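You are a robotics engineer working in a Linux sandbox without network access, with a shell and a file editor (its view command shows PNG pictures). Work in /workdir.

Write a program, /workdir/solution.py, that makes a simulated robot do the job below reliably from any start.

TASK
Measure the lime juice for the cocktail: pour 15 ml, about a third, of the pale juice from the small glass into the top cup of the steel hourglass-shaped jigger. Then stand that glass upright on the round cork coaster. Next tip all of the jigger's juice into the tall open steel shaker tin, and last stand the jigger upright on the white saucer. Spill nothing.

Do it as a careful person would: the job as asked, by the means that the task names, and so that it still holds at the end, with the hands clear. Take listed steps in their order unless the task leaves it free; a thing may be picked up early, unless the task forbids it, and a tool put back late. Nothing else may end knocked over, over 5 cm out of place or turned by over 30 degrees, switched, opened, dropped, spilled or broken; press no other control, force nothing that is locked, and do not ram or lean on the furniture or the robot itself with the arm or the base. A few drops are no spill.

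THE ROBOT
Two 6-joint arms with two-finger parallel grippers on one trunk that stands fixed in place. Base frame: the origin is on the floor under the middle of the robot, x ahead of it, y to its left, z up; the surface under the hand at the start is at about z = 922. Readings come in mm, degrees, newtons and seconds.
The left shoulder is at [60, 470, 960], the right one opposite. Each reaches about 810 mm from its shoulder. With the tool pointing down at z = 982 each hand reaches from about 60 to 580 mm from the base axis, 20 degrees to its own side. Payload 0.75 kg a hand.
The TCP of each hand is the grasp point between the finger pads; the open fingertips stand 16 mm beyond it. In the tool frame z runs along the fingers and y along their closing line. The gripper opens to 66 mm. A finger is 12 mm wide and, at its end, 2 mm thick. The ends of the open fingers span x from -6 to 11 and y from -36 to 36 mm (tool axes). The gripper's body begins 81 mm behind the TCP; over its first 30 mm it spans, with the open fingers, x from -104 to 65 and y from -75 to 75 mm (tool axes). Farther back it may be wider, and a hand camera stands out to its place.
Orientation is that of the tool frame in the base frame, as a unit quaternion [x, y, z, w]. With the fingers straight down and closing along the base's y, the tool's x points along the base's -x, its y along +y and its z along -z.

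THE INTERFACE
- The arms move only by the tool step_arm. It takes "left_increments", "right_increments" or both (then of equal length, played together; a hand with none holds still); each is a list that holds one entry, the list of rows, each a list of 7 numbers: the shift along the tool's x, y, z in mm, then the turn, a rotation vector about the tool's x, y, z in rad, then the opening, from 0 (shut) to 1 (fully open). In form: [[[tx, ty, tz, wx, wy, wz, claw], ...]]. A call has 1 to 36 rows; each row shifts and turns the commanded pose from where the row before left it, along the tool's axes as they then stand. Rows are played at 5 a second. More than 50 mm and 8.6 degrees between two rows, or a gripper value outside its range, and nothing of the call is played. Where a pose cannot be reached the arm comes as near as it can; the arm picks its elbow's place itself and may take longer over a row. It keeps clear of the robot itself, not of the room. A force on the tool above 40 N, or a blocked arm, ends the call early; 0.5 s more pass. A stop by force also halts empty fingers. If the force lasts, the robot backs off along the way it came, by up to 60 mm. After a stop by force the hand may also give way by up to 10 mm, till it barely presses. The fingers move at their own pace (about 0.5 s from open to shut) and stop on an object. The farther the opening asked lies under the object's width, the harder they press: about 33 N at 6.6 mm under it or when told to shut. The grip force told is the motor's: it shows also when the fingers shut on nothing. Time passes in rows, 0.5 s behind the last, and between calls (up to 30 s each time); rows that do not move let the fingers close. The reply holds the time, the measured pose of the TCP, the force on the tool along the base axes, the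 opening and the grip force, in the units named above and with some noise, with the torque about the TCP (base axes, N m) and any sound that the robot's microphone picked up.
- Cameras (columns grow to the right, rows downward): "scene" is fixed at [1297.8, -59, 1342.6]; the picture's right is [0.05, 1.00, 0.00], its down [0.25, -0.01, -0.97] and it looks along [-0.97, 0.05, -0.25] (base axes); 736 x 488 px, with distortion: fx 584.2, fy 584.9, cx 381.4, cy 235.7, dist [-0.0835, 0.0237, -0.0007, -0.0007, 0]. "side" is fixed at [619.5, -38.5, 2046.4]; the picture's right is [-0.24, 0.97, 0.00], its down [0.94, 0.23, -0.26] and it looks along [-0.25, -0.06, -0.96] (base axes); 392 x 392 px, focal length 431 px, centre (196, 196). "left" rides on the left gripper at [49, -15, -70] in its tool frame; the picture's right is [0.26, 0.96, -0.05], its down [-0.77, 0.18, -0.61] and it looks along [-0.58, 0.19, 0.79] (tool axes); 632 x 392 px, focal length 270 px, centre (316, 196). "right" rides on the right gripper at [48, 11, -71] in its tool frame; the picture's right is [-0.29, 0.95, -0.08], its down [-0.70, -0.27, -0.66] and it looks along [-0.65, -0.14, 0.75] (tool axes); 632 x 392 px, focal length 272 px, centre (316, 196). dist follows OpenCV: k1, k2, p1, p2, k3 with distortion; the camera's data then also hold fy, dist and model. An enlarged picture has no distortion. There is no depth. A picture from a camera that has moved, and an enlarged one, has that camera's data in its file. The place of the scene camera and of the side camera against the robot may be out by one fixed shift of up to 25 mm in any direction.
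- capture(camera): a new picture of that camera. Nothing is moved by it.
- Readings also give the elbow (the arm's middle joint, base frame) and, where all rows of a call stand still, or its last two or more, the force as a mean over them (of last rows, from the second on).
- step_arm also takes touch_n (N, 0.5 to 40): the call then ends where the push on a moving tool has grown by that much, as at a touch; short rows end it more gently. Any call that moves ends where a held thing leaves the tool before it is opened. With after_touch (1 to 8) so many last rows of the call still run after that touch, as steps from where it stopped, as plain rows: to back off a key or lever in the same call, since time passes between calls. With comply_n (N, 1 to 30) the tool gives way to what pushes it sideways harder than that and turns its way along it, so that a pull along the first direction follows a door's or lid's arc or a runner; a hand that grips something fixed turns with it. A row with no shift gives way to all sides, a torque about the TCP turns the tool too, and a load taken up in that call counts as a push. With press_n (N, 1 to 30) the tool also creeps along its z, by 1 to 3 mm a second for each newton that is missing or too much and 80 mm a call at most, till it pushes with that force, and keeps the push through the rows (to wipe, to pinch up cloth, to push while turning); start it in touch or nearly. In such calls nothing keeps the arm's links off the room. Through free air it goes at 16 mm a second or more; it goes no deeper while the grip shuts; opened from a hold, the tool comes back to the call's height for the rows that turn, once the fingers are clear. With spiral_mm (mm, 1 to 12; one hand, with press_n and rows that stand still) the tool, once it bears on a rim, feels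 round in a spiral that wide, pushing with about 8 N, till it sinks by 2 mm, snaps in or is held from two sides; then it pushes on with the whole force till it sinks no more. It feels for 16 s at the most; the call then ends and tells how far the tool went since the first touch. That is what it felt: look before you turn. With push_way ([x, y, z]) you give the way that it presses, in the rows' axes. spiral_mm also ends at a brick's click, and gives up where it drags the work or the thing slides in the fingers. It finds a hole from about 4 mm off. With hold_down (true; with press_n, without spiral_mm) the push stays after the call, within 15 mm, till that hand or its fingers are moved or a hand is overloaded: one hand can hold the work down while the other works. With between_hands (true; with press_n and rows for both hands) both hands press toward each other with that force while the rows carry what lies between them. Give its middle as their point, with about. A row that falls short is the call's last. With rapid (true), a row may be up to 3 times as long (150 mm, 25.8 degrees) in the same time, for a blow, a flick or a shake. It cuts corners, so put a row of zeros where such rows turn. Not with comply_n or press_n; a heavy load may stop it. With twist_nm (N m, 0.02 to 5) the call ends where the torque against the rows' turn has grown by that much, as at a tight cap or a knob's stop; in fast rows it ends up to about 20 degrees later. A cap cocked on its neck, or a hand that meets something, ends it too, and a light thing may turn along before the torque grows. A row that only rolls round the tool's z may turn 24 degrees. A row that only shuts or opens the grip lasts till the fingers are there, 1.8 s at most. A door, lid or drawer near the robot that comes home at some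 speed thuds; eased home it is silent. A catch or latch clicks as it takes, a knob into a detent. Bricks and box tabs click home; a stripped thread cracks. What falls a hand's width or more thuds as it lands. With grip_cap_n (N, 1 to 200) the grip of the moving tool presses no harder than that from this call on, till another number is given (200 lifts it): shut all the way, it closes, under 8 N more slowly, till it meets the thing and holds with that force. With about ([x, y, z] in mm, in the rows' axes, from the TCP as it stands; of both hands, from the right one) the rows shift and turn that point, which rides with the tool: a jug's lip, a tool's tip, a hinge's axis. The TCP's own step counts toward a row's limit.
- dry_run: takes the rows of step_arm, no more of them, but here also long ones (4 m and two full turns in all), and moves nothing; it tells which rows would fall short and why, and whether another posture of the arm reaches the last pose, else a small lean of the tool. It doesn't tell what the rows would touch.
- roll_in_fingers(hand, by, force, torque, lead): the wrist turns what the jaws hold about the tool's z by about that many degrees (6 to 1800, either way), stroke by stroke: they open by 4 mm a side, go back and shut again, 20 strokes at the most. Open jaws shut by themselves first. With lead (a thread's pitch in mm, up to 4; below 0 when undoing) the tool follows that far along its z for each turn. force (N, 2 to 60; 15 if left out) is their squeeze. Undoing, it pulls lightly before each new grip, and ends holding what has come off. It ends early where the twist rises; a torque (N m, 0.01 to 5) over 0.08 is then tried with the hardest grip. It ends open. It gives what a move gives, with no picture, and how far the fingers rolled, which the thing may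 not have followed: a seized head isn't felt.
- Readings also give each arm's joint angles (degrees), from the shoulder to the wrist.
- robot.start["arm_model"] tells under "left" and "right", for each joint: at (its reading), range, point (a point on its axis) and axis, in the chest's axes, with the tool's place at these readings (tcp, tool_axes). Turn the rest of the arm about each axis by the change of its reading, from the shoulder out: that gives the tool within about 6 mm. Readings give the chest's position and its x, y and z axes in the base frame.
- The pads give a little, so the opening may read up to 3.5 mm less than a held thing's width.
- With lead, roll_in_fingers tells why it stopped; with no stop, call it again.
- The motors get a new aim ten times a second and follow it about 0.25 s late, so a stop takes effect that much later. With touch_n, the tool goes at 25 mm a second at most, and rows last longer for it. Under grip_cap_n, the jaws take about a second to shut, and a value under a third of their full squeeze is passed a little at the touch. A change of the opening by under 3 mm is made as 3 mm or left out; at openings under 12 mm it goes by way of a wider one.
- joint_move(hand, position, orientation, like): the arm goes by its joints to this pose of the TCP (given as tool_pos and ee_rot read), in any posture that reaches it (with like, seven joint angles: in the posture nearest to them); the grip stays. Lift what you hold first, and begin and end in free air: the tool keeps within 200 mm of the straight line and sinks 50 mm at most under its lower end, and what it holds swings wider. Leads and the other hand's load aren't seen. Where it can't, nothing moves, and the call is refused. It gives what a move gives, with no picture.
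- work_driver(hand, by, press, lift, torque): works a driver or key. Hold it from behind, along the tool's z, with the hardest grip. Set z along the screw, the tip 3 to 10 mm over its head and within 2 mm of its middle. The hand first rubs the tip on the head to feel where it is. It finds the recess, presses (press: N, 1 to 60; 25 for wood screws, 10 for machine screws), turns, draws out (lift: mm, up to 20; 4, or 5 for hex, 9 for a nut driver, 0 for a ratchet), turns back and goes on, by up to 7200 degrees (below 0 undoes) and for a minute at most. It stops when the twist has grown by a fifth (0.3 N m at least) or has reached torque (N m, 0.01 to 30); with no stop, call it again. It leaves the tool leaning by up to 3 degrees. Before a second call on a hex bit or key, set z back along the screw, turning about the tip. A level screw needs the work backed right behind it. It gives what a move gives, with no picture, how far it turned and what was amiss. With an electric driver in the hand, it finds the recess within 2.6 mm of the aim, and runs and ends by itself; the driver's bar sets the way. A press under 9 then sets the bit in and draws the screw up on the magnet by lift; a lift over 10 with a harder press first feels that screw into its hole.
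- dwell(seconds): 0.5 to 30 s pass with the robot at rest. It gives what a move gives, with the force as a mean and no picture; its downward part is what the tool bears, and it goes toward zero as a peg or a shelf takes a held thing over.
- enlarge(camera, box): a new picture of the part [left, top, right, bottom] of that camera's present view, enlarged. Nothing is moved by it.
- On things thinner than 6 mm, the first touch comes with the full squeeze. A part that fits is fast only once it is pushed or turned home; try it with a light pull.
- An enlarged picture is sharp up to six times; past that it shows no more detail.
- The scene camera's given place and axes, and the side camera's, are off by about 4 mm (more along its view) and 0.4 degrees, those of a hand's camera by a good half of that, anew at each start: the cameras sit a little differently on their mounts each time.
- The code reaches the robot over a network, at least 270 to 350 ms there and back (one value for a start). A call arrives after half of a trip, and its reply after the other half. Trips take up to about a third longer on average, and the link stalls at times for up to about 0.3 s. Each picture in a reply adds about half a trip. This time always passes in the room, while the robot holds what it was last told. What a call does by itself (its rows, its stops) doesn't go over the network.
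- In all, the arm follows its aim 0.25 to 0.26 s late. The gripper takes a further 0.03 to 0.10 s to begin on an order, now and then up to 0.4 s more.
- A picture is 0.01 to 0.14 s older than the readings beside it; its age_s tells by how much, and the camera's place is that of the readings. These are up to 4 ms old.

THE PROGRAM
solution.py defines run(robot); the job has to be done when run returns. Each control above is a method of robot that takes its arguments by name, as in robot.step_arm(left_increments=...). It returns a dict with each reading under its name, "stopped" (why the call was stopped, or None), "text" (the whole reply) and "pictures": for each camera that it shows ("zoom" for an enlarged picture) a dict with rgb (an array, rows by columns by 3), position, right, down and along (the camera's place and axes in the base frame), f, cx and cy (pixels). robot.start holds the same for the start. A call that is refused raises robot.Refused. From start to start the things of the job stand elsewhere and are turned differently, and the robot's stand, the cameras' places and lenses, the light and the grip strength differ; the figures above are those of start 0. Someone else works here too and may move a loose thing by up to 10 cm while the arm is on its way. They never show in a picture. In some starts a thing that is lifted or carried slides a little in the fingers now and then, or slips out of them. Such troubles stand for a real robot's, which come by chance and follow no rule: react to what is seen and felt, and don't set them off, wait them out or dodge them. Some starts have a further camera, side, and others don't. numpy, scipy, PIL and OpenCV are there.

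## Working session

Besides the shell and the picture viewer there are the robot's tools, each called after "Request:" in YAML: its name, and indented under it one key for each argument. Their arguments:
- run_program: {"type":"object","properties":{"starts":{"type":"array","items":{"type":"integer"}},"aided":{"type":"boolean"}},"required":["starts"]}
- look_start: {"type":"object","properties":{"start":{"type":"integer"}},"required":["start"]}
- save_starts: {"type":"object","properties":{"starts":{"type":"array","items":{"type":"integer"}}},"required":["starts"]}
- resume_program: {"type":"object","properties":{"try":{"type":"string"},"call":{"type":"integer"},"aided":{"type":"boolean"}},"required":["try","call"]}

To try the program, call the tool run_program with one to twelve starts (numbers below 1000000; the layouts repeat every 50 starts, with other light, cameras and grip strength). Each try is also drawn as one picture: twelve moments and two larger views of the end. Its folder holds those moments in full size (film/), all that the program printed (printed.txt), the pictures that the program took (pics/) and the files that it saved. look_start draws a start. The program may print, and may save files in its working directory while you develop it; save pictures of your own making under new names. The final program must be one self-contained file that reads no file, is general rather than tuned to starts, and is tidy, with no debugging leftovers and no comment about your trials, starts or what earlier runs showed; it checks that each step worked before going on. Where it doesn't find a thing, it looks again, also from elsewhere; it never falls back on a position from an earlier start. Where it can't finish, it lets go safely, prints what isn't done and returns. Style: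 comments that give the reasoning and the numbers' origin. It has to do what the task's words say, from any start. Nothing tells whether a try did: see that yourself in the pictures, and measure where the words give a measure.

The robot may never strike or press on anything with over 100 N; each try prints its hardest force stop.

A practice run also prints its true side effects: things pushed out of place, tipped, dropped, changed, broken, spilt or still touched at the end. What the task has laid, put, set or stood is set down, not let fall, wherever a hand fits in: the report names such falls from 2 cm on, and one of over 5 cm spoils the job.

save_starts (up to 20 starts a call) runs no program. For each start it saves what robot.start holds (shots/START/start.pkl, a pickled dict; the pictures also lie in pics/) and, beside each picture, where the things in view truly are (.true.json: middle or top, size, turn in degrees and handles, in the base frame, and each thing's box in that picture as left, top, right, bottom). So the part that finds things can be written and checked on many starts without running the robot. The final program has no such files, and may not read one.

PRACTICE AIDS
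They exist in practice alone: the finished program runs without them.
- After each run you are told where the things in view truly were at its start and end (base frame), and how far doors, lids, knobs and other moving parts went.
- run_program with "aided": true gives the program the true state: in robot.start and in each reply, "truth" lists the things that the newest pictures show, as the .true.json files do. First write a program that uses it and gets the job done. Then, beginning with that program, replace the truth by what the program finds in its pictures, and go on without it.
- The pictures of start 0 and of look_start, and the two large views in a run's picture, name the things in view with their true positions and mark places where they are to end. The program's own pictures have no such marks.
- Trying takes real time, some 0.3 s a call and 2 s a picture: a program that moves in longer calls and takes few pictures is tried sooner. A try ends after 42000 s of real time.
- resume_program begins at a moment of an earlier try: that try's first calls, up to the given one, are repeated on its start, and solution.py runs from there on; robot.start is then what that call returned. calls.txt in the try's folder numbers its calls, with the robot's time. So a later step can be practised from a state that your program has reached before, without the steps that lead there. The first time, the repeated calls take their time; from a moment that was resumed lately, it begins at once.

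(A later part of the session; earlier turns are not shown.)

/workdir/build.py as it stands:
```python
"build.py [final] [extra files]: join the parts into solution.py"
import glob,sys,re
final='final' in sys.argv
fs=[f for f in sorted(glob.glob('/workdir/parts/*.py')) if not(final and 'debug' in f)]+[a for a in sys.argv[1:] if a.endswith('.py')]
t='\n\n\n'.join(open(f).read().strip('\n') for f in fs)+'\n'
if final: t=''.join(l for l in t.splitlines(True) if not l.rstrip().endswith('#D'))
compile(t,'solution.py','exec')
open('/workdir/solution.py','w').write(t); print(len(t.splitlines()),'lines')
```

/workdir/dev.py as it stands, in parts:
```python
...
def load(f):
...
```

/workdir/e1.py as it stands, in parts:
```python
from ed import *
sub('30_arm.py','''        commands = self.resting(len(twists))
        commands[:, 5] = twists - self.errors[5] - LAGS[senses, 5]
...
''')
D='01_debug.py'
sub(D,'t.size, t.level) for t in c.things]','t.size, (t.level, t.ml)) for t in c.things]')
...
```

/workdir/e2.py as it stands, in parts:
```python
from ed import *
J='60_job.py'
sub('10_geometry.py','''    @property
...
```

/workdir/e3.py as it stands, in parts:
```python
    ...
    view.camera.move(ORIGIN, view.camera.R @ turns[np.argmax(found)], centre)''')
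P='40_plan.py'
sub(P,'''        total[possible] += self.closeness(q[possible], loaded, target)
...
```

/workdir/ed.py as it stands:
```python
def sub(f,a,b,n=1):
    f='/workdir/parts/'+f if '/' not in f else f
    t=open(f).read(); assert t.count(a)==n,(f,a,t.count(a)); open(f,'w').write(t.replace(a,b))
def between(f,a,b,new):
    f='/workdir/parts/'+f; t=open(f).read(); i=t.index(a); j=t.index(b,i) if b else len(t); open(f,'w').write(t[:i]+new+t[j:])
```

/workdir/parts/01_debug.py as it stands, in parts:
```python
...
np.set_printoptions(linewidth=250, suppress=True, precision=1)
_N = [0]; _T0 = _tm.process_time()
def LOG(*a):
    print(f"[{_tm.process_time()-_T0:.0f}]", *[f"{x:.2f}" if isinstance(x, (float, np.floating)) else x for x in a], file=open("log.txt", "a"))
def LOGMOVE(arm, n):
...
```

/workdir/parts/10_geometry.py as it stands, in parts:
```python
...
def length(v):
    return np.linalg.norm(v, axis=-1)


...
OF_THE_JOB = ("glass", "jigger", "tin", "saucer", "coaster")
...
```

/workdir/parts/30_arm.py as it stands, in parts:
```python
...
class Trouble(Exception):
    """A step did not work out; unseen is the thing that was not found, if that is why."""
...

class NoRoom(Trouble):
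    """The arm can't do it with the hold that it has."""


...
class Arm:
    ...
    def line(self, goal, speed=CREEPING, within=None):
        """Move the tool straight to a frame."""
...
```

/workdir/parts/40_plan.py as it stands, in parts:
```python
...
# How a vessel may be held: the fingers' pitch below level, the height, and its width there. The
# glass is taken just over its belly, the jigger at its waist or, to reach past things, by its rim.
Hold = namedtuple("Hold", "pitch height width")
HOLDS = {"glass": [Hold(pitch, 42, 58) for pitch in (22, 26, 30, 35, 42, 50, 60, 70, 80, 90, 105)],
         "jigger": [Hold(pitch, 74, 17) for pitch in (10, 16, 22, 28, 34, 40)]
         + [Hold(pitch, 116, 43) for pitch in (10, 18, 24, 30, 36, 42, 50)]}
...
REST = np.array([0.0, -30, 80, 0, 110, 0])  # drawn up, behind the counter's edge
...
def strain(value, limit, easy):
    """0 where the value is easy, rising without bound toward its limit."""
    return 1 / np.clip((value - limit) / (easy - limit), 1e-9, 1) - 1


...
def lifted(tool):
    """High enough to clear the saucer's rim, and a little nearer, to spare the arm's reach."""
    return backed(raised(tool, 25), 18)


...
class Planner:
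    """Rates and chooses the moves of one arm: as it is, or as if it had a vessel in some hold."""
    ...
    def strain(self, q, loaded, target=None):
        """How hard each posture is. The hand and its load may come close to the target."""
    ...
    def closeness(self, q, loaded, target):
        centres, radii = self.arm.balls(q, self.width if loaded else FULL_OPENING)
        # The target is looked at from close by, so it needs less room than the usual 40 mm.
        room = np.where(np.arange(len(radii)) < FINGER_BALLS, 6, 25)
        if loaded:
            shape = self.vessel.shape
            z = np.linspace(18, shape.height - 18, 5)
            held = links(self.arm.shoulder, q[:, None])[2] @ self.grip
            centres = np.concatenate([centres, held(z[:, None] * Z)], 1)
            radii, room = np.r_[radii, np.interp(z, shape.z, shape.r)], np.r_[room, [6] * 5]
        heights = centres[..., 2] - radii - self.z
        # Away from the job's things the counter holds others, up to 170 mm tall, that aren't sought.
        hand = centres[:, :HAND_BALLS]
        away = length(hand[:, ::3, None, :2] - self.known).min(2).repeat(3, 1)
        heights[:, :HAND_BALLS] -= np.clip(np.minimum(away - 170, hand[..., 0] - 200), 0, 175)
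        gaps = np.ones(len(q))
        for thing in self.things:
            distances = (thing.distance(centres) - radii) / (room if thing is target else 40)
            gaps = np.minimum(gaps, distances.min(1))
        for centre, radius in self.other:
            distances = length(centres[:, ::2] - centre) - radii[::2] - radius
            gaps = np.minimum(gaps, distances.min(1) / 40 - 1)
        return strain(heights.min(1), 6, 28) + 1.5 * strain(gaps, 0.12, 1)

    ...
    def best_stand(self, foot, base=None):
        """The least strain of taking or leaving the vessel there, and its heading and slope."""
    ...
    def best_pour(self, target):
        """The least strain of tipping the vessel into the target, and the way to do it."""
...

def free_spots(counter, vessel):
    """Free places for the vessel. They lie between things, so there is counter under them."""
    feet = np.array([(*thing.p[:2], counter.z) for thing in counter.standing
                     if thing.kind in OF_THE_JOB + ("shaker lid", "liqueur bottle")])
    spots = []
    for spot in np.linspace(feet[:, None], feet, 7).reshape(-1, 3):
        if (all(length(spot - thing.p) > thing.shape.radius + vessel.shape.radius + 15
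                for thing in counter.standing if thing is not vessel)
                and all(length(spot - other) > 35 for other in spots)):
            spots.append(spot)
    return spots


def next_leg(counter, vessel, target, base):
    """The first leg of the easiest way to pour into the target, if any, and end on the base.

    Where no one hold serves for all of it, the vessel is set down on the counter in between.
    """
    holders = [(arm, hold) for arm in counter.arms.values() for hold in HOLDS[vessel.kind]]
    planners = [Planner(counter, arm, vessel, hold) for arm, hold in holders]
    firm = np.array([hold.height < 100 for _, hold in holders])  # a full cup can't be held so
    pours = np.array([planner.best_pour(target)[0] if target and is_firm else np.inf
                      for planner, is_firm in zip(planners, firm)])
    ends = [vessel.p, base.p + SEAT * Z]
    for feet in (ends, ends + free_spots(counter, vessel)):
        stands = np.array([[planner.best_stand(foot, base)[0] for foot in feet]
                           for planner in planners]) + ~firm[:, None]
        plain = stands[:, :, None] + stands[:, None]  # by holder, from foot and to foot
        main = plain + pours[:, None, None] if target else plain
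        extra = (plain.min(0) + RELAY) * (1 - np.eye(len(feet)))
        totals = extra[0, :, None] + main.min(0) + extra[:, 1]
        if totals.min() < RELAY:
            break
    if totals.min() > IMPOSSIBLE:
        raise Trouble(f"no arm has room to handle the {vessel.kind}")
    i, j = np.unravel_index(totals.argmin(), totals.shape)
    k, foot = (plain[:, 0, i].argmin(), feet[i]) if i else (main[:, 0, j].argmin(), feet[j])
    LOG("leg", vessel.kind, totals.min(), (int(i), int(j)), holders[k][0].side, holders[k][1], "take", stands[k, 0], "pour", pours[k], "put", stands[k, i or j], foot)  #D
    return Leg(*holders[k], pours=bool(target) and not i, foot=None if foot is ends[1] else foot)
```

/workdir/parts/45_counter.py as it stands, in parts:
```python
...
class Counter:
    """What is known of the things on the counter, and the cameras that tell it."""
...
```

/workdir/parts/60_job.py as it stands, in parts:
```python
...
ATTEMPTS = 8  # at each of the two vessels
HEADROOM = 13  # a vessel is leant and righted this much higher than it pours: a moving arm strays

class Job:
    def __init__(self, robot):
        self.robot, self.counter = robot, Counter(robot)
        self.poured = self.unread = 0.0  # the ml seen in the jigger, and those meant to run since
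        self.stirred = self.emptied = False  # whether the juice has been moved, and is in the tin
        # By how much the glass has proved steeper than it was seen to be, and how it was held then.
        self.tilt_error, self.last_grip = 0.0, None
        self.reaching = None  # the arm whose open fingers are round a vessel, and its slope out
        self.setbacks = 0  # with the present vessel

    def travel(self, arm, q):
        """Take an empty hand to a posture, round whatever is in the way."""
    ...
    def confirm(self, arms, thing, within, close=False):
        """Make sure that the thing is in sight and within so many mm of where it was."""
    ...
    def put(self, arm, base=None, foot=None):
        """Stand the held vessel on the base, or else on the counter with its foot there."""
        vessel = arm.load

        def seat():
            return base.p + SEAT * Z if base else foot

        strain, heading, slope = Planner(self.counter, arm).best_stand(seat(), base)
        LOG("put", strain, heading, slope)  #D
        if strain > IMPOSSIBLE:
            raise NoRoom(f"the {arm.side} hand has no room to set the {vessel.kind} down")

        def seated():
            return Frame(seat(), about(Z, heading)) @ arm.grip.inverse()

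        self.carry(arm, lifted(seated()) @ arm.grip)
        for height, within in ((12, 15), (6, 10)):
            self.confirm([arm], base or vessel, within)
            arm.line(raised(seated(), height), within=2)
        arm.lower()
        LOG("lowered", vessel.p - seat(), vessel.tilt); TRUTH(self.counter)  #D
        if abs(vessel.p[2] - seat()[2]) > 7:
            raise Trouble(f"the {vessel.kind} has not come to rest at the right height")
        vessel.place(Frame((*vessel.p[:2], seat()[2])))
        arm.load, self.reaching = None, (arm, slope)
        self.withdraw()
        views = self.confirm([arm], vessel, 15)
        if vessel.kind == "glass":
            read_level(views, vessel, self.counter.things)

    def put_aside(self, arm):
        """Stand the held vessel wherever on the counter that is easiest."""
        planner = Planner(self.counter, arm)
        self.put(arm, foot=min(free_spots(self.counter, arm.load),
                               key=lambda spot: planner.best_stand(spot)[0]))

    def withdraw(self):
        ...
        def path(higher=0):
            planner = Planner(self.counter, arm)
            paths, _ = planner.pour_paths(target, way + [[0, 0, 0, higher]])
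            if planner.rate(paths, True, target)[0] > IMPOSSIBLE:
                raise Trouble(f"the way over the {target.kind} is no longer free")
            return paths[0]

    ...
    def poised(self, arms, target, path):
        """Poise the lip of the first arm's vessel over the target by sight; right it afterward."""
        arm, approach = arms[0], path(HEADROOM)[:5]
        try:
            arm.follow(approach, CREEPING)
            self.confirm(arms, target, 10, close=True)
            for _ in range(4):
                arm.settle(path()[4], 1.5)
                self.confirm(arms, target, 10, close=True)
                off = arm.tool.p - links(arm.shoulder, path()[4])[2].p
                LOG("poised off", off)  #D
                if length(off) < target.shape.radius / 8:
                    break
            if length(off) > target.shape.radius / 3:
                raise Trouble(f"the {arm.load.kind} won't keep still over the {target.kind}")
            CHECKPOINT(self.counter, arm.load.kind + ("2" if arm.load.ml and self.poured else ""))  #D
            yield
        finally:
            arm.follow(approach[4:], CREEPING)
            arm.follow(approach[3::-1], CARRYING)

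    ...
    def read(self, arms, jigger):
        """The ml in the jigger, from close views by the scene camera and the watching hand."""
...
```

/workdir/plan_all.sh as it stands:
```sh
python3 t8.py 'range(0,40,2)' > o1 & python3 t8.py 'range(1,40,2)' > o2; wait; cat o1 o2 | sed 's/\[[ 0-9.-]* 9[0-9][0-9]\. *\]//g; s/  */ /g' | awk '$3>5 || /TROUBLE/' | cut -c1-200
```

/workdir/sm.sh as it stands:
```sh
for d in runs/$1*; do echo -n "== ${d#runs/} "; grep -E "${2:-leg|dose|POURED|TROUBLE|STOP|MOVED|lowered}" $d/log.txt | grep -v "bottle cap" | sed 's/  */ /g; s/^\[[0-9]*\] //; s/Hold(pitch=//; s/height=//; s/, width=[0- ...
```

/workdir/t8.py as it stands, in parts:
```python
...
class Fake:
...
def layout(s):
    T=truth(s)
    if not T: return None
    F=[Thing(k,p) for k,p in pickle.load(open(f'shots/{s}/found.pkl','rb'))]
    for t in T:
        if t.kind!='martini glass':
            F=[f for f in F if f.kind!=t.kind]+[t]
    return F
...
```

```bash
cd /workdir && cat > e4.py <<'EOF'
from ed import *
J='60_job.py'; P='40_plan.py'; A='30_arm.py'
sub(P,'Hold(pitch, 42, 58)','Hold(pitch, 38, 58)')
sub(P,'glass is taken just over its belly','glass is taken round its belly')
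sub(P,'1.5 * strain(gaps, 0.12, 1)','2 * strain(gaps, 0.03, 1)')
sub(A,'''class NoRoom(Trouble):
    """The arm can't do it with the hold that it has."""''','''class BadHold(Trouble):
    """The arm can't go on with the hold that it has."""''')
import re
for f in (J,P):
    t=open('parts/'+f).read().replace('NoRoom','BadHold'); open('parts/'+f,'w').write(t)
sub(J,'''HEADROOM = ''','''MOST_SLIDE = 16  # a vessel that has slid farther in the fingers is set down and taken anew
HEADROOM = ''')
sub(J,'''        self.setbacks = 0  # with the present vessel
''','''        self.hold = self.origin = None  # how and from where the last vessel was taken
        self.setbacks = 0  # with the present vessel
''')
sub(J,'''        self.tilt_error, self.last_grip = 0.0, None
        vessel.level = None  # in the hand it sways
        arm.line(lifted(arm.tool), within=8)
        self.confirm([arm], vessel, 30)
''','''        self.hold, self.origin, self.tilt_error, self.last_grip = hold, vessel.p, 0.0, None
        vessel.level = None  # in the hand it sways
        arm.line(lifted(arm.tool), within=8)
        self.confirm([arm], vessel, 60)
        self.check_hold(arm)

    def check_hold(self, arm):
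        if length(arm.grip(self.hold.height * Z)) > MOST_SLIDE:
            raise BadHold(f"the {arm.load.kind} has slid in the fingers")
''')
sub(J,'''        if abs(vessel.p[2] - seat()[2]) > 7:
            raise Trouble(f"the {vessel.kind} has not come to rest at the right height")
''','''        if vessel.p[2] > seat()[2] + 7:
            raise Trouble(f"the {vessel.kind} has come to rest too high")
''')
sub(J,'''        """Stand the held vessel wherever on the counter that is easiest."""
        planner = Planner(self.counter, arm)
        self.put(arm, foot=min(free_spots(self.counter, arm.load),
                               key=lambda spot: planner.best_stand(spot)[0]))
''','''        """Stand the held vessel on the counter, at a spot that is near and easy."""
        planner = Planner(self.counter, arm)

        def cost(spot):
            return planner.best_stand(spot)[0] + length(spot - arm.load.p) / 25

        self.put(arm, foot=min(free_spots(self.counter, arm.load, self.origin), key=cost))
''')
sub(P,'''def free_spots(counter, vessel):
    """Free places for the vessel. They lie between things, so there is counter under them."""
    feet = np.array([(*thing.p[:2], counter.z) for thing in counter.standing
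                     if thing.kind in OF_THE_JOB + ("shaker lid", "liqueur bottle")])
''','''def free_spots(counter, vessel, origin):
    """Free places for the vessel: where it stood, and between things, so surely on the counter."""
    feet = [thing.p for thing in counter.standing
            if thing.kind in OF_THE_JOB + ("shaker lid", "liqueur bottle")]
    feet = np.array([(x, y, counter.z) for x, y, _ in [origin] + feet])
''')
sub(P,'ends + free_spots(counter, vessel)','ends + free_spots(counter, vessel, vessel.p)')
sub(J,'''        arm, approach = arms[0], path(HEADROOM)[:5]
''','''        self.check_hold(arms[0])
        arm, approach = arms[0], path(HEADROOM)[:5]
''')
sub('01_debug.py','''print(f"[{_tm.process_time()-_T0:.0f}]",''','''_N[1] = __import__("resource").getrusage(0).ru_maxrss // 1024; open("rss.txt", "a").write(f"{_N[1]} {a[0]}\\n")
    print(f"[{_tm.process_time()-_T0:.0f}]",''')
sub('01_debug.py','_N = [0];','_N = [0, 0];')
EOF
python3 e4.py; python3 build.py; bash plan_all.sh | grep glass; rm -f runs/00[2-9]*/*.pkl runs/01*/*.pkl
```

```text
1835 lines
12 glass 6.5 (0, 1) left (30, 38, 58) take 5.0 pour 1.2 put 0.4 [-160. 40. 21. 19.] 19s
20 glass 9.1 (0, 1) left (26, 38, 58) take 6.9 pour 1.2 put 1.0 [-150. 40. 21. 19.] 13s
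24 glass 51.3 (7, 1) right (60, 38, 58) take 12.0 pour 999999999.3 put 25.9 glass 8.4 (0, 1) right (30, 38, 58) take 4.2 pour 3.0 put 1.2 [-50. 60. 21. 23.] 25s
37 glass 18.7 (0, 1) right (60, 38, 58) take 6.3 pour 2.7 put 9.6 [150. -40. 21. 26.] 15s
```

Request:
run_program:
  starts: [60,64,63,52]

```text
start 60: the program ran to its end; ended at 550 s after 287 calls; force stops 0; side effects: none; picture: runs/036_start60/film.png
truly, at the start (base frame, mm): lime juice glass middle [400.0, -74.0, 962.0], turned 53.0 degrees; jigger middle [382.0, 24.0, 987.0], turned 124.0 degrees; coaster top [415.0, 140.0, 932.0], turned -59.0 degrees; shaker tin middle [586.0, -105.0, 1009.0], turned -40.0 degrees; salt saucer top [614.0, 49.0, 932.0], turned 82.0 degrees; garnish board middle [378.0, 497.0, 949.0], turned 99.0 degrees; egg middle [430.0, 488.0, 962.0], turned -44.0 degrees; martini glass middle [478.0, 349.0, 1009.0], turned 78.0 degrees; ice cube middle [454.0, -653.0, 1015.0], turned 165.0 degrees; ice cube middle [486.0, -621.0, 1015.0], turned 118.0 degrees; terracotta dish middle [503.0, 459.0, 962.0], turned 97.0 degrees; bottle cap middle [381.0, 311.0, 938.0], turned 64.0 degrees; ice cube middle [484.0, -624.0, 991.0], turned 84.0 degrees; ice cube middle [455.0, -656.0, 991.0], turned -174.0 degrees; ice cube middle [497.0, -665.0, 1015.0], turned 133.0 degrees; ice cube middle [465.0, -696.0, 1015.0], turned -145.0 degrees
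truly, at the end (base frame, mm): lime juice glass middle [420.0, 141.0, 968.0], turned 33.0 degrees; jigger middle [615.0, 47.0, 993.0], turned 103.0 degrees; coaster top [415.0, 139.0, 932.0], turned -59.0 degrees; shaker tin middle [586.0, -105.0, 1009.0], turned -40.0 degrees; salt saucer top [614.0, 49.0, 932.0], turned 82.0 degrees; garnish board middle [378.0, 497.0, 949.0], turned 99.0 degrees; egg middle [430.0, 488.0, 962.0], turned -44.0 degrees; martini glass middle [478.0, 349.0, 1009.0], turned 78.0 degrees; ice cube middle [454.0, -653.0, 1015.0], turned 165.0 degrees; ice cube middle [486.0, -621.0, 1015.0], turned 118.0 degrees; ice cube middle [455.0, -656.0, 991.0], turned -174.0 degrees; bottle cap middle [381.0, 311.0, 938.0], turned 64.0 degrees; ice cube middle [484.0, -624.0, 991.0], turned 84.0 degrees; terracotta dish middle [503.0, 459.0, 962.0], turned 97.0 degrees; ice cube middle [465.0, -696.0, 1015.0], turned -145.0 degrees; ice cube middle [497.0, -665.0, 1015.0], turned 133.0 degrees
Done, with 14.1 ml.

start 64: the program ran to its end; ended at 372 s after 194 calls; force stops 0; side effects: none; picture: runs/036_start64/film.png
truly, at the start (base frame, mm): lime juice glass middle [355.0, -124.0, 948.0], turned 8.0 degrees; jigger middle [333.0, -12.0, 973.0], turned -21.0 degrees; coaster top [369.0, 116.0, 918.0], turned 117.0 degrees; shaker tin middle [600.0, -219.0, 995.0], turned -175.0 degrees; salt saucer top [533.0, -52.0, 918.0], turned -167.0 degrees; garnish board middle [343.0, 444.0, 936.0], turned 94.0 degrees; egg middle [393.0, 431.0, 948.0], turned -42.0 degrees; orange liqueur bottle middle [398.0, -298.0, 1021.0], turned 72.0 degrees; martini glass middle [432.0, 290.0, 995.0], turned 60.0 degrees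; terracotta dish middle [464.0, 397.0, 948.0], turned 92.0 degrees; lime wheel middle [455.0, 558.0, 930.0], turned 117.0 degrees; bottle pourer middle [527.0, -330.0, 1285.0], turned 172.0 degrees; mezcal bottle middle [527.0, -330.0, 1087.0], turned 172.0 degrees; lime middle [369.0, 660.0, 935.0], turned 122.0 degrees; ice cube middle [437.0, -699.0, 1001.0], turned 139.0 degrees; cutting board middle [510.0, 466.0, 920.0], turned 93.0 degrees
truly, at the end (base frame, mm): lime juice glass middle [370.0, 116.0, 954.0], turned 31.0 degrees; jigger middle [532.0, -49.0, 979.0], turned -29.0 degrees; coaster top [369.0, 116.0, 918.0], turned 117.0 degrees; shaker tin middle [600.0, -219.0, 995.0], turned -175.0 degrees; salt saucer top [533.0, -52.0, 918.0], turned -167.0 degrees; bottle pourer middle [527.0, -330.0, 1285.0], turned 172.0 degrees; garnish board middle [343.0, 444.0, 936.0], turned 94.0 degrees; egg middle [393.0, 431.0, 948.0], turned -42.0 degrees; orange liqueur bottle middle [398.0, -298.0, 1021.0], turned 72.0 degrees; martini glass middle [432.0, 290.0, 995.0], turned 60.0 degrees; terracotta dish middle [464.0, 397.0, 948.0], turned 92.0 degrees; mezcal bottle middle [527.0, -330.0, 1087.0], turned 172.0 degrees; ice cube middle [437.0, -699.0, 1001.0], turned 139.0 degrees; lime middle [369.0, 660.0, 935.0], turned 122.0 degrees; lime wheel middle [455.0, 558.0, 930.0], turned 117.0 degrees; ice cube middle [480.0, -685.0, 1001.0], turned 92.0 degrees
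Done, with 14.7 ml.

start 63: the program ran to its end; ended at 510 s after 265 calls; force stops 0; side effects: none; picture: runs/036_start63/film.png
truly, at the start (base frame, mm): lime juice glass middle [348.0, -64.0, 955.0], turned -95.0 degrees; jigger middle [451.0, -27.0, 980.0], turned 145.0 degrees; coaster top [457.0, 101.0, 925.0], turned -21.0 degrees; shaker tin middle [506.0, -135.0, 1002.0], turned -169.0 degrees; salt saucer top [670.0, -98.0, 925.0], turned 89.0 degrees; orange liqueur bottle middle [349.0, -280.0, 1028.0], turned 120.0 degrees; garnish board middle [459.0, 491.0, 943.0], turned 89.0 degrees; bottle pourer middle [525.0, -375.0, 1292.0], turned 137.0 degrees; mezcal bottle middle [525.0, -375.0, 1094.0], turned 137.0 degrees; egg middle [509.0, 474.0, 955.0], turned -59.0 degrees; martini glass middle [510.0, 312.0, 1002.0], turned 64.0 degrees; bottle cap middle [405.0, 276.0, 931.0], turned 82.0 degrees; ice cube middle [354.0, -744.0, 1008.0], turned 125.0 degrees; ice cube middle [399.0, -750.0, 1008.0], turned 48.0 degrees; terracotta dish middle [576.0, 433.0, 955.0], turned 87.0 degrees; ice cube middle [395.0, -750.0, 984.0], turned 72.0 degrees
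truly, at the end (base frame, mm): lime juice glass middle [458.0, 103.0, 961.0], turned -75.0 degrees; jigger middle [677.0, -97.0, 986.0], turned -150.0 degrees; coaster top [457.0, 101.0, 925.0], turned -21.0 degrees; shaker tin middle [506.0, -135.0, 1002.0], turned -169.0 degrees; salt saucer top [670.0, -98.0, 925.0], turned 89.0 degrees; bottle pourer middle [525.0, -375.0, 1292.0], turned 137.0 degrees; orange liqueur bottle middle [349.0, -280.0, 1028.0], turned 120.0 degrees; mezcal bottle middle [525.0, -375.0, 1094.0], turned 137.0 degrees; garnish board middle [459.0, 491.0, 943.0], turned 89.0 degrees; ice cube middle [354.0, -744.0, 1008.0], turned 125.0 degrees; egg middle [509.0, 474.0, 955.0], turned -59.0 degrees; martini glass middle [510.0, 312.0, 1002.0], turned 64.0 degrees; ice cube middle [399.0, -750.0, 1008.0], turned 48.0 degrees; ice cube middle [326.0, -779.0, 1008.0], turned 172.0 degrees; ice cube middle [395.0, -750.0, 984.0], turned 72.0 degrees; bottle cap middle [405.0, 276.0, 931.0], turned 82.0 degrees
Done, with 15.9 ml.

start 52: the program ran to its end; ended at 487 s after 255 calls; force stops 0; side effects: none; picture: runs/036_start52/film.png
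truly, at the start (base frame, mm): lime juice glass middle [412.0, -115.0, 947.0], turned -5.0 degrees; jigger middle [471.0, 1.0, 972.0], turned -15.0 degrees; coaster top [418.0, 109.0, 917.0], turned -97.0 degrees; shaker tin middle [509.0, -136.0, 994.0], turned -107.0 degrees; salt saucer top [677.0, -78.0, 917.0], turned -146.0 degrees; garnish board middle [384.0, 448.0, 934.0], turned 93.0 degrees; egg middle [434.0, 434.0, 947.0], turned -44.0 degrees; bottle pourer middle [527.0, -396.0, 1284.0], turned -125.0 degrees; mezcal bottle middle [527.0, -396.0, 1086.0], turned -125.0 degrees; terracotta dish middle [504.0, 398.0, 947.0], turned 91.0 degrees; lime wheel middle [497.0, 560.0, 929.0], turned 116.0 degrees; lime middle [413.0, 663.0, 934.0], turned 121.0 degrees; orange liqueur bottle middle [457.0, -251.0, 1020.0], turned 75.0 degrees; martini glass middle [493.0, 245.0, 994.0], turned 61.0 degrees; cutting board middle [552.0, 467.0, 919.0], turned 93.0 degrees; lime wheel middle [555.0, 562.0, 929.0], turned 91.0 degrees
truly, at the end (base frame, mm): lime juice glass middle [420.0, 107.0, 953.0], turned 14.0 degrees; jigger middle [678.0, -79.0, 978.0], turned -40.0 degrees; coaster top [418.0, 108.0, 917.0], turned -97.0 degrees; shaker tin middle [509.0, -136.0, 994.0], turned -107.0 degrees; salt saucer top [677.0, -78.0, 917.0], turned -146.0 degrees; bottle pourer middle [527.0, -396.0, 1284.0], turned -125.0 degrees; garnish board middle [384.0, 448.0, 934.0], turned 93.0 degrees; egg middle [434.0, 434.0, 947.0], turned -44.0 degrees; mezcal bottle middle [527.0, -396.0, 1086.0], turned -125.0 degrees; terracotta dish middle [504.0, 398.0, 947.0], turned 91.0 degrees; orange liqueur bottle middle [457.0, -251.0, 1020.0], turned 75.0 degrees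; lime middle [413.0, 663.0, 934.0], turned 121.0 degrees; lime wheel middle [497.0, 560.0, 929.0], turned 116.0 degrees; martini glass middle [493.0, 245.0, 994.0], turned 61.0 degrees; ice cube middle [415.0, -782.0, 1000.0], turned 159.0 degrees; bottle cap middle [381.0, 219.0, 923.0], turned 76.0 degrees
Done, with 14.6 ml.
```

```bash
cd /workdir; bash sm.sh 036; for d in runs/036*; do grep "grip \[" $d/log.txt | sed 's/.*grip \[//; s/\].*//' | awk '{printf "%s ", $3}'; awk '$1>m+15{printf "%s %s, ",$1,$2; m=$1}' $d/rss.txt; echo; done
```

```text
== 036_start52 leg glass 1.85 (0, 1) left 35, 38|dose 11.00 e 0.00|POURED 11.04|dose 3.96 e 0.02|POURED 14.60|lowered [ 2.7 -1. 0.5] 1.30|leg jigger 32.10 (0, 7) left 10, 74|lowered [ 2.9 2.3 -0.5] 1.50|leg jigger 24.77 (0, 1) right 30, 116|lowered [2.6 0.5 4.1] 1.13|
== 036_start60 leg glass 3.72 (0, 1) left 30, 38|dose 11.00 e 0.00|POURED 11.49|dose 3.51 e 1.95|POURED 13.19|dose 1.81 e 1.16|POURED 13.81|dose 1.19 e 0.64|POURED 14.12|lowered [5. 1. 0.9] 1.38|leg jigger 12.73 (0, 7) right 34, 74|lowered [ 3.7 0.6 -2.5] 0.89|leg jigger 0.19 (0, 1) left 34, 74|lowered [ 2.9 -4.2 1. ] 1.33|
== 036_start63 leg glass 2.04 (0, 1) left 35, 38|dose 11.00 e 0.00|POURED 11.89|dose 3.11 e 0.39|POURED 13.13|dose 1.87 e -0.43|POURED 15.85|lowered [2.9 1.6 0.5] 1.56|leg jigger 19.13 (0, 0) right 22, 74|lowered [ 5.5 -1.6 -1.5] 1.23|leg jigger 17.79 (0, 1) right 24, 116|lowered [7.9 1.6 0.5] 2.48|
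== 036_start64 leg glass 4.30 (0, 1) right 50, 38|dose 11.00 e 0.00|POURED 13.00|dose 2.00 e 0.87|POURED 14.69|lowered [ 0.5 -0.1 1.5] 0.62|leg jigger 3.61 (0, 1) right 22, 74|lowered [3.2 2.7 0.8] 1.61|
41.6 41.1 41.3 41.4 41.1 41.3 41.3 41.1 41.1 41.3 75.5 75.7 75. 74.6 73.5 75.2 75. 117.9 117.9 117.8 349 guess, 422 layout, 489 route, 
40.2 41.2 41.8 42. 43. 44.6 44.8 44.7 44.5 44.6 44.7 44.5 44.6 44.7 44.7 44.7 74.2 74.4 75.9 75.8 75.2 75.2 75.2 72.9 73. 72.9 354 guess, 420 layout, 487 route, 
39.8 39.8 39.8 39.8 39.9 39.8 39.8 39.9 39.8 39.8 39.9 39.9 40. 78.2 78. 77.7 77.5 77.6 78.7 77.3 116.6 114.6 115.1 349 guess, 422 layout, 489 route, 
38.3 40.6 40.5 40.6 40.6 40.6 40.6 40.6 40.7 41.8 77. 75.8 76.1 75.9 76. 76.3 74.2 338 guess, 405 layout, 482 route, 
```

```bash
cd /workdir && python3 - <<'EOF'
from ed import *
sub('40_plan.py','Hold(pitch, 38, 58)','Hold(pitch, 36, 58)')
EOF
cat > noside.py <<'EOF'
_run = run
def run(robot):
    robot.start["pictures"].pop("side", None)
    _run(robot)
EOF
python3 build.py noside.py; cat > t33.py <<'EOF'
"t33.py LAYOUTS: what limits the glass's take"
from t8 import *
for s in eval(sys.argv[1]):
    F=layout(s); c=Counter(Fake(s)); c.things=F; c.z=c['glass'].p[2]; g=c['glass']; g.ml=52
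    for a in c.arms.values(): put(a,REST)
    print(s,[(t.kind[:4],*t.p[:2].round().astype(int).tolist()) for t in F if length(t.p-g.p)<220])
    for a in c.arms.values():
        print(' ',a.side,end=' ')
        for h in HOLDS['glass']:
            P=Planner(c,a,g,h); r=(P.best_stand(g.p)[0],P.best_pour(c['jigger'])[0],P.best_stand(c['coaster'].p+6*Z,c['coaster'])[0])
            print(h.pitch,'/'.join('%.0f'%x if x<1e3 else '-' for x in r),end=', ')
        print()
EOF
python3 t33.py 12,20,24,37
```

```text
1841 lines
12 [('glas', 392, -92), ('jigg', 379, -8), ('tin', 526, -231), ('sauc', 571, -80), ('coas', 464, 110)]
  left 22 -/1/5, 26 8/1/2, 30 5/1/1, 35 8/1/0, 42 19/1/0, 50 -/2/1, 60 -/2/1, 70 -/6/0, 80 -/-/0, 90 -/-/3, 105 -/-/0, 
  right 22 -/1/18, 26 5/1/36, 30 2/1/-, 35 2/1/23, 42 1/1/5, 50 1/2/-, 60 1/2/-, 70 1/4/-, 80 2/-/-, 90 2/-/-, 105 1/-/-, 
20 [('glas', 489, -83), ('jigg', 447, 25), ('tin', 661, -124), ('sauc', 651, 32), ('liqu', 487, -283)]
  left 22 -/1/5, 26 8/1/1, 30 10/1/1, 35 84/1/0, 42 -/1/0, 50 48/2/0, 60 -/3/0, 70 -/20/0, 80 -/-/0, 90 -/-/1, 105 -/-/0, 
  right 22 -/1/-, 26 4/1/-, 30 1/1/-, 35 1/1/-, 42 1/2/-, 50 1/3/-, 60 1/15/-, 70 1/-/-, 80 1/-/-, 90 -/-/-, 105 1/-/-, 
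24 [('glas', 476, -218), ('tin', 446, -92), ('liqu', 370, -283), ('mezc', 497, -387)]
  left 22 -/1/5, 26 -/1/1, 30 -/1/1, 35 -/1/0, 42 -/1/0, 50 -/2/0, 60 -/3/0, 70 -/14/0, 80 -/-/0, 90 -/-/1, 105 -/-/0, 
  right 22 -/1/5, 26 -/2/2, 30 -/2/1, 35 -/4/2, 42 -/13/5, 50 -/8/-, 60 13/-/-, 70 10/-/-, 80 -/-/-, 90 -/-/-, 105 421/-/-, 
37 [('glas', 529, -273), ('tin', 405, -163), ('liqu', 432, -332), ('mezc', 578, -379)]
  left 22 -/1/6, 26 -/1/2, 30 -/1/1, 35 -/1/1, 42 -/1/0, 50 -/2/0, 60 -/3/0, 70 -/338/0, 80 -/-/0, 90 -/-/1, 105 -/-/0, 
  right 22 -/1/6, 26 -/1/3, 30 -/1/3, 35 -/1/6, 42 -/1/58, 50 -/2/41, 60 6/3/10, 70 41/4/-, 80 -/-/-, 90 -/-/-, 105 10/-/-, 
```

Request:
run_program:
  starts: [58,62,66,67,69,70]

```text
start 58: the program ran to its end; ended at 601 s after 267 calls; force stops 6, the hardest at 40 N; side effects: none; picture: runs/037_start58/film.png
truly, at the start (base frame, mm): 
truly, at the end (base frame, mm): 
Trying again: the jigger is not to be seen.
Trying again: the jigger is not to be seen.
Trying again: the jigger is not to be seen.
Trying again: the left arm was stopped: stopped in row 4 (left hand): the force on the tool passed its limit at 40 N (the readings are from after the stop); the commanded pose is now the measured one.
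Trying again: the left arm was stopped: stopped in row 4 (left hand): the force on the tool passed its limit at 40 N (the readings are from after the stop); the commanded pose is now the measured one.
Trying again: the left arm was stopped: stopped in row 4 (left hand): the force on the tool passed its limit at 40 N (the readings are from after the stop); the commanded pose is now the measured one.
Trying again: the left arm was stopped: stopped in row 5 (left hand): the force on the tool passed its limit at 40 N (the readings are from after the stop); the commanded pose is now the measured one.
Trying again: the left arm was stopped: stopped in row 4 (left hand): the force on the tool passed its limit at 40 N (the readings are from after the stop); the commanded pose is now the measured one.
Giving up: the left arm was stopped: stopped in row 3 (left hand): the force on the tool passed its limit at 40 N (the readings are from after the stop); the commanded pose is now the measured one.
Done, with 14.6 ml.

start 62: the program ran to its end; ended at 433 s after 195 calls; force stops 0; side effects: none; picture: runs/037_start62/film.png
truly, at the start (base frame, mm): lime juice glass middle [392.0, -92.0, 955.0], turned -6.0 degrees; jigger middle [379.0, -8.0, 980.0], turned -76.0 degrees; coaster top [464.0, 110.0, 925.0], turned 105.0 degrees; shaker tin middle [526.0, -231.0, 1002.0], turned -3.0 degrees; salt saucer top [571.0, -80.0, 925.0], turned -101.0 degrees; garnish board middle [354.0, 446.0, 942.0], turned 93.0 degrees; egg middle [404.0, 432.0, 955.0], turned -45.0 degrees; orange liqueur bottle middle [412.0, -322.0, 1028.0], turned 79.0 degrees; terracotta dish middle [474.0, 397.0, 955.0], turned 91.0 degrees; lime wheel middle [467.0, 559.0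, 937.0], turned 116.0 degrees; martini glass middle [464.0, 280.0, 1002.0], turned 71.0 degrees; lime middle [383.0, 662.0, 942.0], turned 121.0 degrees; bottle pourer middle [557.0, -365.0, 1292.0], turned -179.0 degrees; mezcal bottle middle [557.0, -365.0, 1094.0], turned -179.0 degrees; cutting board middle [521.0, 465.0, 927.0], turned 92.0 degrees; lime wheel middle [525.0, 560.0, 937.0], turned 91.0 degrees
truly, at the end (base frame, mm): lime juice glass middle [466.0, 113.0, 961.0], turned -18.0 degrees; jigger middle [572.0, -81.0, 986.0], turned -120.0 degrees; coaster top [464.0, 110.0, 925.0], turned 105.0 degrees; shaker tin middle [526.0, -231.0, 1002.0], turned -3.0 degrees; salt saucer top [571.0, -80.0, 925.0], turned -101.0 degrees; bottle pourer middle [557.0, -365.0, 1292.0], turned -179.0 degrees; garnish board middle [354.0, 446.0, 942.0], turned 93.0 degrees; egg middle [404.0, 432.0, 955.0], turned -45.0 degrees; orange liqueur bottle middle [412.0, -322.0, 1028.0], turned 79.0 degrees; martini glass middle [464.0, 280.0, 1002.0], turned 71.0 degrees; terracotta dish middle [474.0, 397.0, 955.0], turned 91.0 degrees; mezcal bottle middle [557.0, -365.0, 1094.0], turned -179.0 degrees; lime middle [383.0, 662.0, 942.0], turned 121.0 degrees; lime wheel middle [467.0, 559.0, 937.0], turned 116.0 degrees; ice cube middle [414.0, -759.0, 1008.0], turned 133.0 degrees; cutting board middle [521.0, 465.0, 927.0], turned 92.0 degrees
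Trying again: the jigger is not where it was.
Done, with 14.9 ml.

start 66: the program ran to its end; ended at 353 s after 157 calls; force stops 0; side effects: none; picture: runs/037_start66/film.png
truly, at the start (base frame, mm): lime juice glass middle [338.0, -134.0, 955.0], turned 123.0 degrees; jigger middle [379.0, 8.0, 980.0], turned 25.0 degrees; coaster top [339.0, 145.0, 924.0], turned 98.0 degrees; shaker tin middle [549.0, -143.0, 1002.0], turned -92.0 degrees; salt saucer top [569.0, 12.0, 925.0], turned 99.0 degrees; garnish board middle [339.0, 473.0, 942.0], turned 94.0 degrees; egg middle [389.0, 460.0, 954.0], turned -42.0 degrees; orange liqueur bottle middle [386.0, -287.0, 1028.0], turned 76.0 degrees; terracotta dish middle [459.0, 425.0, 954.0], turned 92.0 degrees; martini glass middle [463.0, 304.0, 1001.0], turned 51.0 degrees; lime wheel middle [451.0, 587.0, 937.0], turned 117.0 degrees; bottle cap middle [322.0, 274.0, 930.0], turned 51.0 degrees; cutting board middle [506.0, 494.0, 927.0], turned 93.0 degrees; bottle pourer middle [565.0, -348.0, 1291.0], turned 127.0 degrees; lime middle [366.0, 689.0, 942.0], turned 122.0 degrees; mezcal bottle middle [565.0, -348.0, 1094.0], turned 127.0 degrees
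truly, at the end (base frame, mm): lime juice glass middle [344.0, 144.0, 960.0], turned 133.0 degrees; jigger middle [570.0, 16.0, 986.0], turned 1.0 degrees; coaster top [340.0, 144.0, 924.0], turned 97.0 degrees; shaker tin middle [549.0, -143.0, 1002.0], turned -92.0 degrees; salt saucer top [569.0, 13.0, 925.0], turned 99.0 degrees; garnish board middle [339.0, 473.0, 942.0], turned 94.0 degrees; bottle pourer middle [565.0, -348.0, 1291.0], turned 127.0 degrees; egg middle [389.0, 460.0, 954.0], turned -42.0 degrees; orange liqueur bottle middle [386.0, -287.0, 1028.0], turned 76.0 degrees; martini glass middle [463.0, 304.0, 1001.0], turned 51.0 degrees; terracotta dish middle [459.0, 425.0, 954.0], turned 92.0 degrees; bottle cap middle [322.0, 274.0, 930.0], turned 51.0 degrees; lime wheel middle [451.0, 587.0, 937.0], turned 117.0 degrees; mezcal bottle middle [565.0, -348.0, 1094.0], turned 127.0 degrees; lime middle [366.0, 689.0, 942.0], turned 122.0 degrees; ice cube middle [433.0, -736.0, 1008.0], turned 153.0 degrees
Done, with 15.0 ml.

start 67: the program ran to its end; ended at 370 s after 164 calls; force stops 1, the hardest at 40 N; side effects: none; picture: runs/037_start67/film.png
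truly, at the start (base frame, mm): 
truly, at the end (base frame, mm): 
Trying again: the right arm was stopped: stopped in row 4 (right hand): the force on the tool passed its limit at 40 N (the readings are from after the stop); the commanded pose is now the measured one.
Done, with 14.1 ml.

start 69: the program ran to its end; ended at 422 s after 198 calls; force stops 0; side effects: none; picture: runs/037_start69/film.png
truly, at the start (base frame, mm): lime juice glass middle [348.0, 38.0, 951.0], turned 74.0 degrees; jigger middle [448.0, 95.0, 976.0], turned -91.0 degrees; coaster top [391.0, 282.0, 921.0], turned -92.0 degrees; shaker tin middle [453.0, 0.0, 998.0], turned 101.0 degrees; salt saucer top [635.0, 104.0, 921.0], turned -4.0 degrees; martini glass middle [451.0, 419.0, 998.0], turned 98.0 degrees; egg middle [349.0, 582.0, 951.0], turned -43.0 degrees; garnish board middle [296.0, 588.0, 938.0], turned 102.0 degrees; bottle cap middle [332.0, 378.0, 927.0], turned 75.0 degrees; terracotta dish middle [423.0, 557.0, 950.0], turned 100.0 degrees; ice cube middle [492.0, -619.0, 1004.0], turned 103.0 degrees; ice cube middle [452.0, -686.0, 1004.0], turned -160.0 degrees; bottle pourer middle [494.0, -246.0, 1288.0], turned 159.0 degrees; coaster middle [391.0, 282.0, 918.0], turned -92.0 degrees; mezcal bottle middle [494.0, -246.0, 1090.0], turned 159.0 degrees; ice cube middle [530.0, -642.0, 1004.0], turned 25.0 degrees
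truly, at the end (base frame, mm): lime juice glass middle [394.0, 283.0, 957.0], turned 92.0 degrees; jigger middle [638.0, 98.0, 982.0], turned -48.0 degrees; coaster top [391.0, 282.0, 921.0], turned -92.0 degrees; shaker tin middle [453.0, 0.0, 998.0], turned 101.0 degrees; salt saucer top [635.0, 104.0, 921.0], turned -4.0 degrees; martini glass middle [451.0, 419.0, 998.0], turned 98.0 degrees; bottle pourer middle [494.0, -246.0, 1288.0], turned 159.0 degrees; egg middle [349.0, 582.0, 951.0], turned -43.0 degrees; garnish board middle [296.0, 588.0, 938.0], turned 102.0 degrees; bottle cap middle [332.0, 378.0, 927.0], turned 75.0 degrees; ice cube middle [452.0, -640.0, 1004.0], turned 150.0 degrees; terracotta dish middle [423.0, 557.0, 950.0], turned 100.0 degrees; ice cube middle [492.0, -619.0, 1004.0], turned 103.0 degrees; ice cube middle [452.0, -686.0, 1004.0], turned -160.0 degrees; ice cube middle [489.0, -621.0, 980.0], turned 69.0 degrees; ice cube middle [491.0, -664.0, 1004.0], turned 118.0 degrees
Done, with 14.9 ml.

start 70: the program ran to its end; ended at 417 s after 179 calls; force stops 0; side effects: none; picture: runs/037_start70/film.png
truly, at the start (base frame, mm): lime juice glass middle [489.0, -83.0, 946.0], turned -132.0 degrees; jigger middle [447.0, 25.0, 971.0], turned -31.0 degrees; coaster top [491.0, 157.0, 916.0], turned -120.0 degrees; shaker tin middle [661.0, -124.0, 993.0], turned -94.0 degrees; salt saucer top [651.0, 32.0, 916.0], turned 91.0 degrees; garnish board middle [451.0, 482.0, 934.0], turned 101.0 degrees; egg middle [503.0, 476.0, 946.0], turned -42.0 degrees; orange liqueur bottle middle [487.0, -283.0, 1019.0], turned 65.0 degrees; martini glass middle [557.0, 326.0, 993.0], turned 72.0 degrees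; terracotta dish middle [577.0, 450.0, 946.0], turned 99.0 degrees; bottle cap middle [483.0, 260.0, 922.0], turned 84.0 degrees; lime wheel middle [548.0, 610.0, 928.0], turned 124.0 degrees; bottle pourer middle [645.0, -362.0, 1283.0], turned 166.0 degrees; ice cube middle [543.0, -721.0, 999.0], turned 142.0 degrees; mezcal bottle middle [645.0, -362.0, 1085.0], turned 166.0 degrees; cutting board middle [615.0, 525.0, 918.0], turned 100.0 degrees
truly, at the end (base frame, mm): lime juice glass middle [494.0, 157.0, 952.0], turned -124.0 degrees; jigger middle [652.0, 36.0, 977.0], turned 5.0 degrees; coaster top [491.0, 157.0, 916.0], turned -120.0 degrees; shaker tin middle [661.0, -124.0, 993.0], turned -94.0 degrees; salt saucer top [651.0, 32.0, 916.0], turned 91.0 degrees; garnish board middle [451.0, 482.0, 934.0], turned 101.0 degrees; egg middle [503.0, 476.0, 946.0], turned -42.0 degrees; orange liqueur bottle middle [487.0, -283.0, 1019.0], turned 65.0 degrees; bottle pourer middle [645.0, -362.0, 1283.0], turned 166.0 degrees; martini glass middle [557.0, 326.0, 993.0], turned 72.0 degrees; terracotta dish middle [577.0, 450.0, 946.0], turned 99.0 degrees
Done, with 15.8 ml.
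```

```bash
cd /workdir; bash sm.sh 037; cat > gz.sh <<'EOF'
for d in runs/$1*; do grep "grip \[" $d/log.txt | sed 's/.*grip \[//; s/\].*//' | awk '{printf "%.0f ", $3}'; echo; done
EOF
bash gz.sh 037
```

```text
== 037_start58 leg glass 1.81 (0, 1) left 35, 36|dose 11.00 e 0.00|POURED 10.84|TROUBLE the jigger is not to be seen|dose 4.16 e -0.07|track mezcal bottle 0.22 found 46.04 [ 12. -96. 0.] MOVED|track mezcal bottle 0.16 found 46.80 [ 0. -3. 0.] MOVED|POURED 13.18|dose 1.82 e -0.86|track mezcal bottle 0.15 found 32.75 [ 0. -6. 0.] MOVED|track mezcal bottle 0.15 found 31.48 [0. 0. 0.] MOVED|POURED 14.59|track jigger 0.20 found 34.75 [0. 3. 0.] MOVED|lowered [3.4 0.2 0.2] 1.06|leg jigger 1.49 (0, 1) left 28, 74|TROUBLE the jigger is not to be seen|leg jigger 1.59 (0, 1) left 28, 74|TROUBLE the jigger is not to be seen|leg jigger 1.68 (0, 1) left 28, 74|track mezcal bottle 0.25 found 123.34 [-6. 48. 0.] MOVED|STOP/SOUND 501.30 stopped in row 4 (left hand): the force on the tool passed its limit at 40 N (the readings are from after the stop); the commanded p|TROUBLE the left arm was stopped: stopped in row 4 (left hand): the force on the tool passed its limit at 40 N (the readings are from after the stop);|STOP/SOUND 517.10 stopped in row 4 (left hand): the force on the tool passed its limit at 40 N (the readings are from after the stop); the commanded p|TROUBLE the left arm was stopped: stopped in row 4 (left hand): the force on the tool passed its limit at 40 N (the readings are from after the stop);|STOP/SOUND 534.60 stopped in row 4 (left hand): the force on the tool passed its limit at 40 N (the readings are from after the stop); the commanded p|TROUBLE the left arm was stopped: stopped in row 4 (left hand): the force on the tool passed its limit at 40 N (the readings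 are from after the stop);|STOP/SOUND 548.90 stopped in row 5 (left hand): the force on the tool passed its limit at 40 N (the readings are from after the stop); the commanded p|TROUBLE the left arm was stopped: stopped in row 5 (left hand): the force on the tool passed its limit at 40 N (the readings are from after the stop);|STOP/SOUND 552.00 stopped in row 4 (left hand): the force on the tool passed its limit at 40 N (the readings are from after the stop); the commanded p|TROUBLE the left arm was stopped: stopped in row 4 (left hand): the force on the tool passed its limit at 40 N (the readings are from after the stop);|lowered [ 0. -6.3 1.4] 1.24|STOP/SOUND 594.20 stopped in row 3 (left hand): the force on the tool passed its limit at 40 N (the readings are from after the stop); the commanded p|TROUBLE the left arm was stopped: stopped in row 3 (left hand): the force on the tool passed its limit at 40 N (the readings are from after the stop);|
== 037_start62 leg glass 6.21 (0, 1) left 30, 36|dose 11.00 e 0.00|POURED 10.90|dose 4.10 e -0.04|POURED 14.94|lowered [ 2.7 2.7 -0.1] 0.89|leg jigger 4.01 (0, 1) right 28, 74|TROUBLE the jigger is not where it was|lowered [ 4. -0.6 -2.2] 1.71|
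== 037_start66 leg glass 1.79 (0, 1) left 35, 36|dose 11.00 e 0.00|POURED 9.58|dose 5.42 e -0.62|POURED 15.03|lowered [4.6 0.2 0.5] 0.97|leg jigger 0.58 (0, 1) right 22, 74|lowered [ 3.5 2.9 -3.5] 1.51|
== 037_start67 leg glass 6.98 (0, 1) right 35, 36|dose 11.00 e 0.00|POURED 11.02|dose 3.98 e 0.01|POURED 14.05|lowered [ 2. 3.7 -1.1] 1.14|leg jigger 2.14 (0, 1) right 28, 74|STOP/SOUND 328.00 stopped in row 4 (right hand): the force on the tool passed its limit at 40 N (the readings are from after the stop); the commanded |TROUBLE the right arm was stopped: stopped in row 4 (right hand): the force on the tool passed its limit at 40 N (the readings are from after the stop|lowered [ 3.2 0.4 -2.7] 1.21|
== 037_start69 leg glass 1.87 (0, 1) left 35, 36|dose 11.00 e 0.00|POURED 9.66|dose 5.34 e 1.38|POURED 13.38|dose 1.62 e 3.67|POURED 13.84|dose 1.16 e 3.17|POURED 14.95|lowered [4.8 0.7 0.1] 1.57|leg jigger 0.96 (0, 1) left 34, 74|lowered [ 0.6 -2.7 -4.4] 1.39|
== 037_start70 leg glass 11.04 (0, 1) left 26, 36|dose 11.00 e 0.00|POURED 7.39|dose 7.61 e -1.57|POURED 15.83|lowered [ 5.3 1.2 -0.7] 1.00|leg jigger 5.44 (0, 1) right 10, 74|lowered [ 1.2 2.2 -2.2] 1.12|
38 39 38 39 40 39 39 40 40 40 40 40 40 40 40 40 40 71 74 74 73 73 73 72 72 72 72 72 72 72 72 73 
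39 39 39 39 39 39 39 39 39 39 77 76 76 75 75 75 76 75 75 75 75 77 77 77 
39 39 39 39 38 39 39 38 39 38 73 71 71 71 71 73 76 
37 37 37 37 37 37 37 37 37 37 72 72 73 73 73 74 74 75 74 
39 39 39 39 39 40 40 44 44 44 44 44 44 44 44 44 74 74 74 74 74 77 78 
37 37 36 37 37 37 37 37 37 37 37 75 75 75 75 76 75 75 
```

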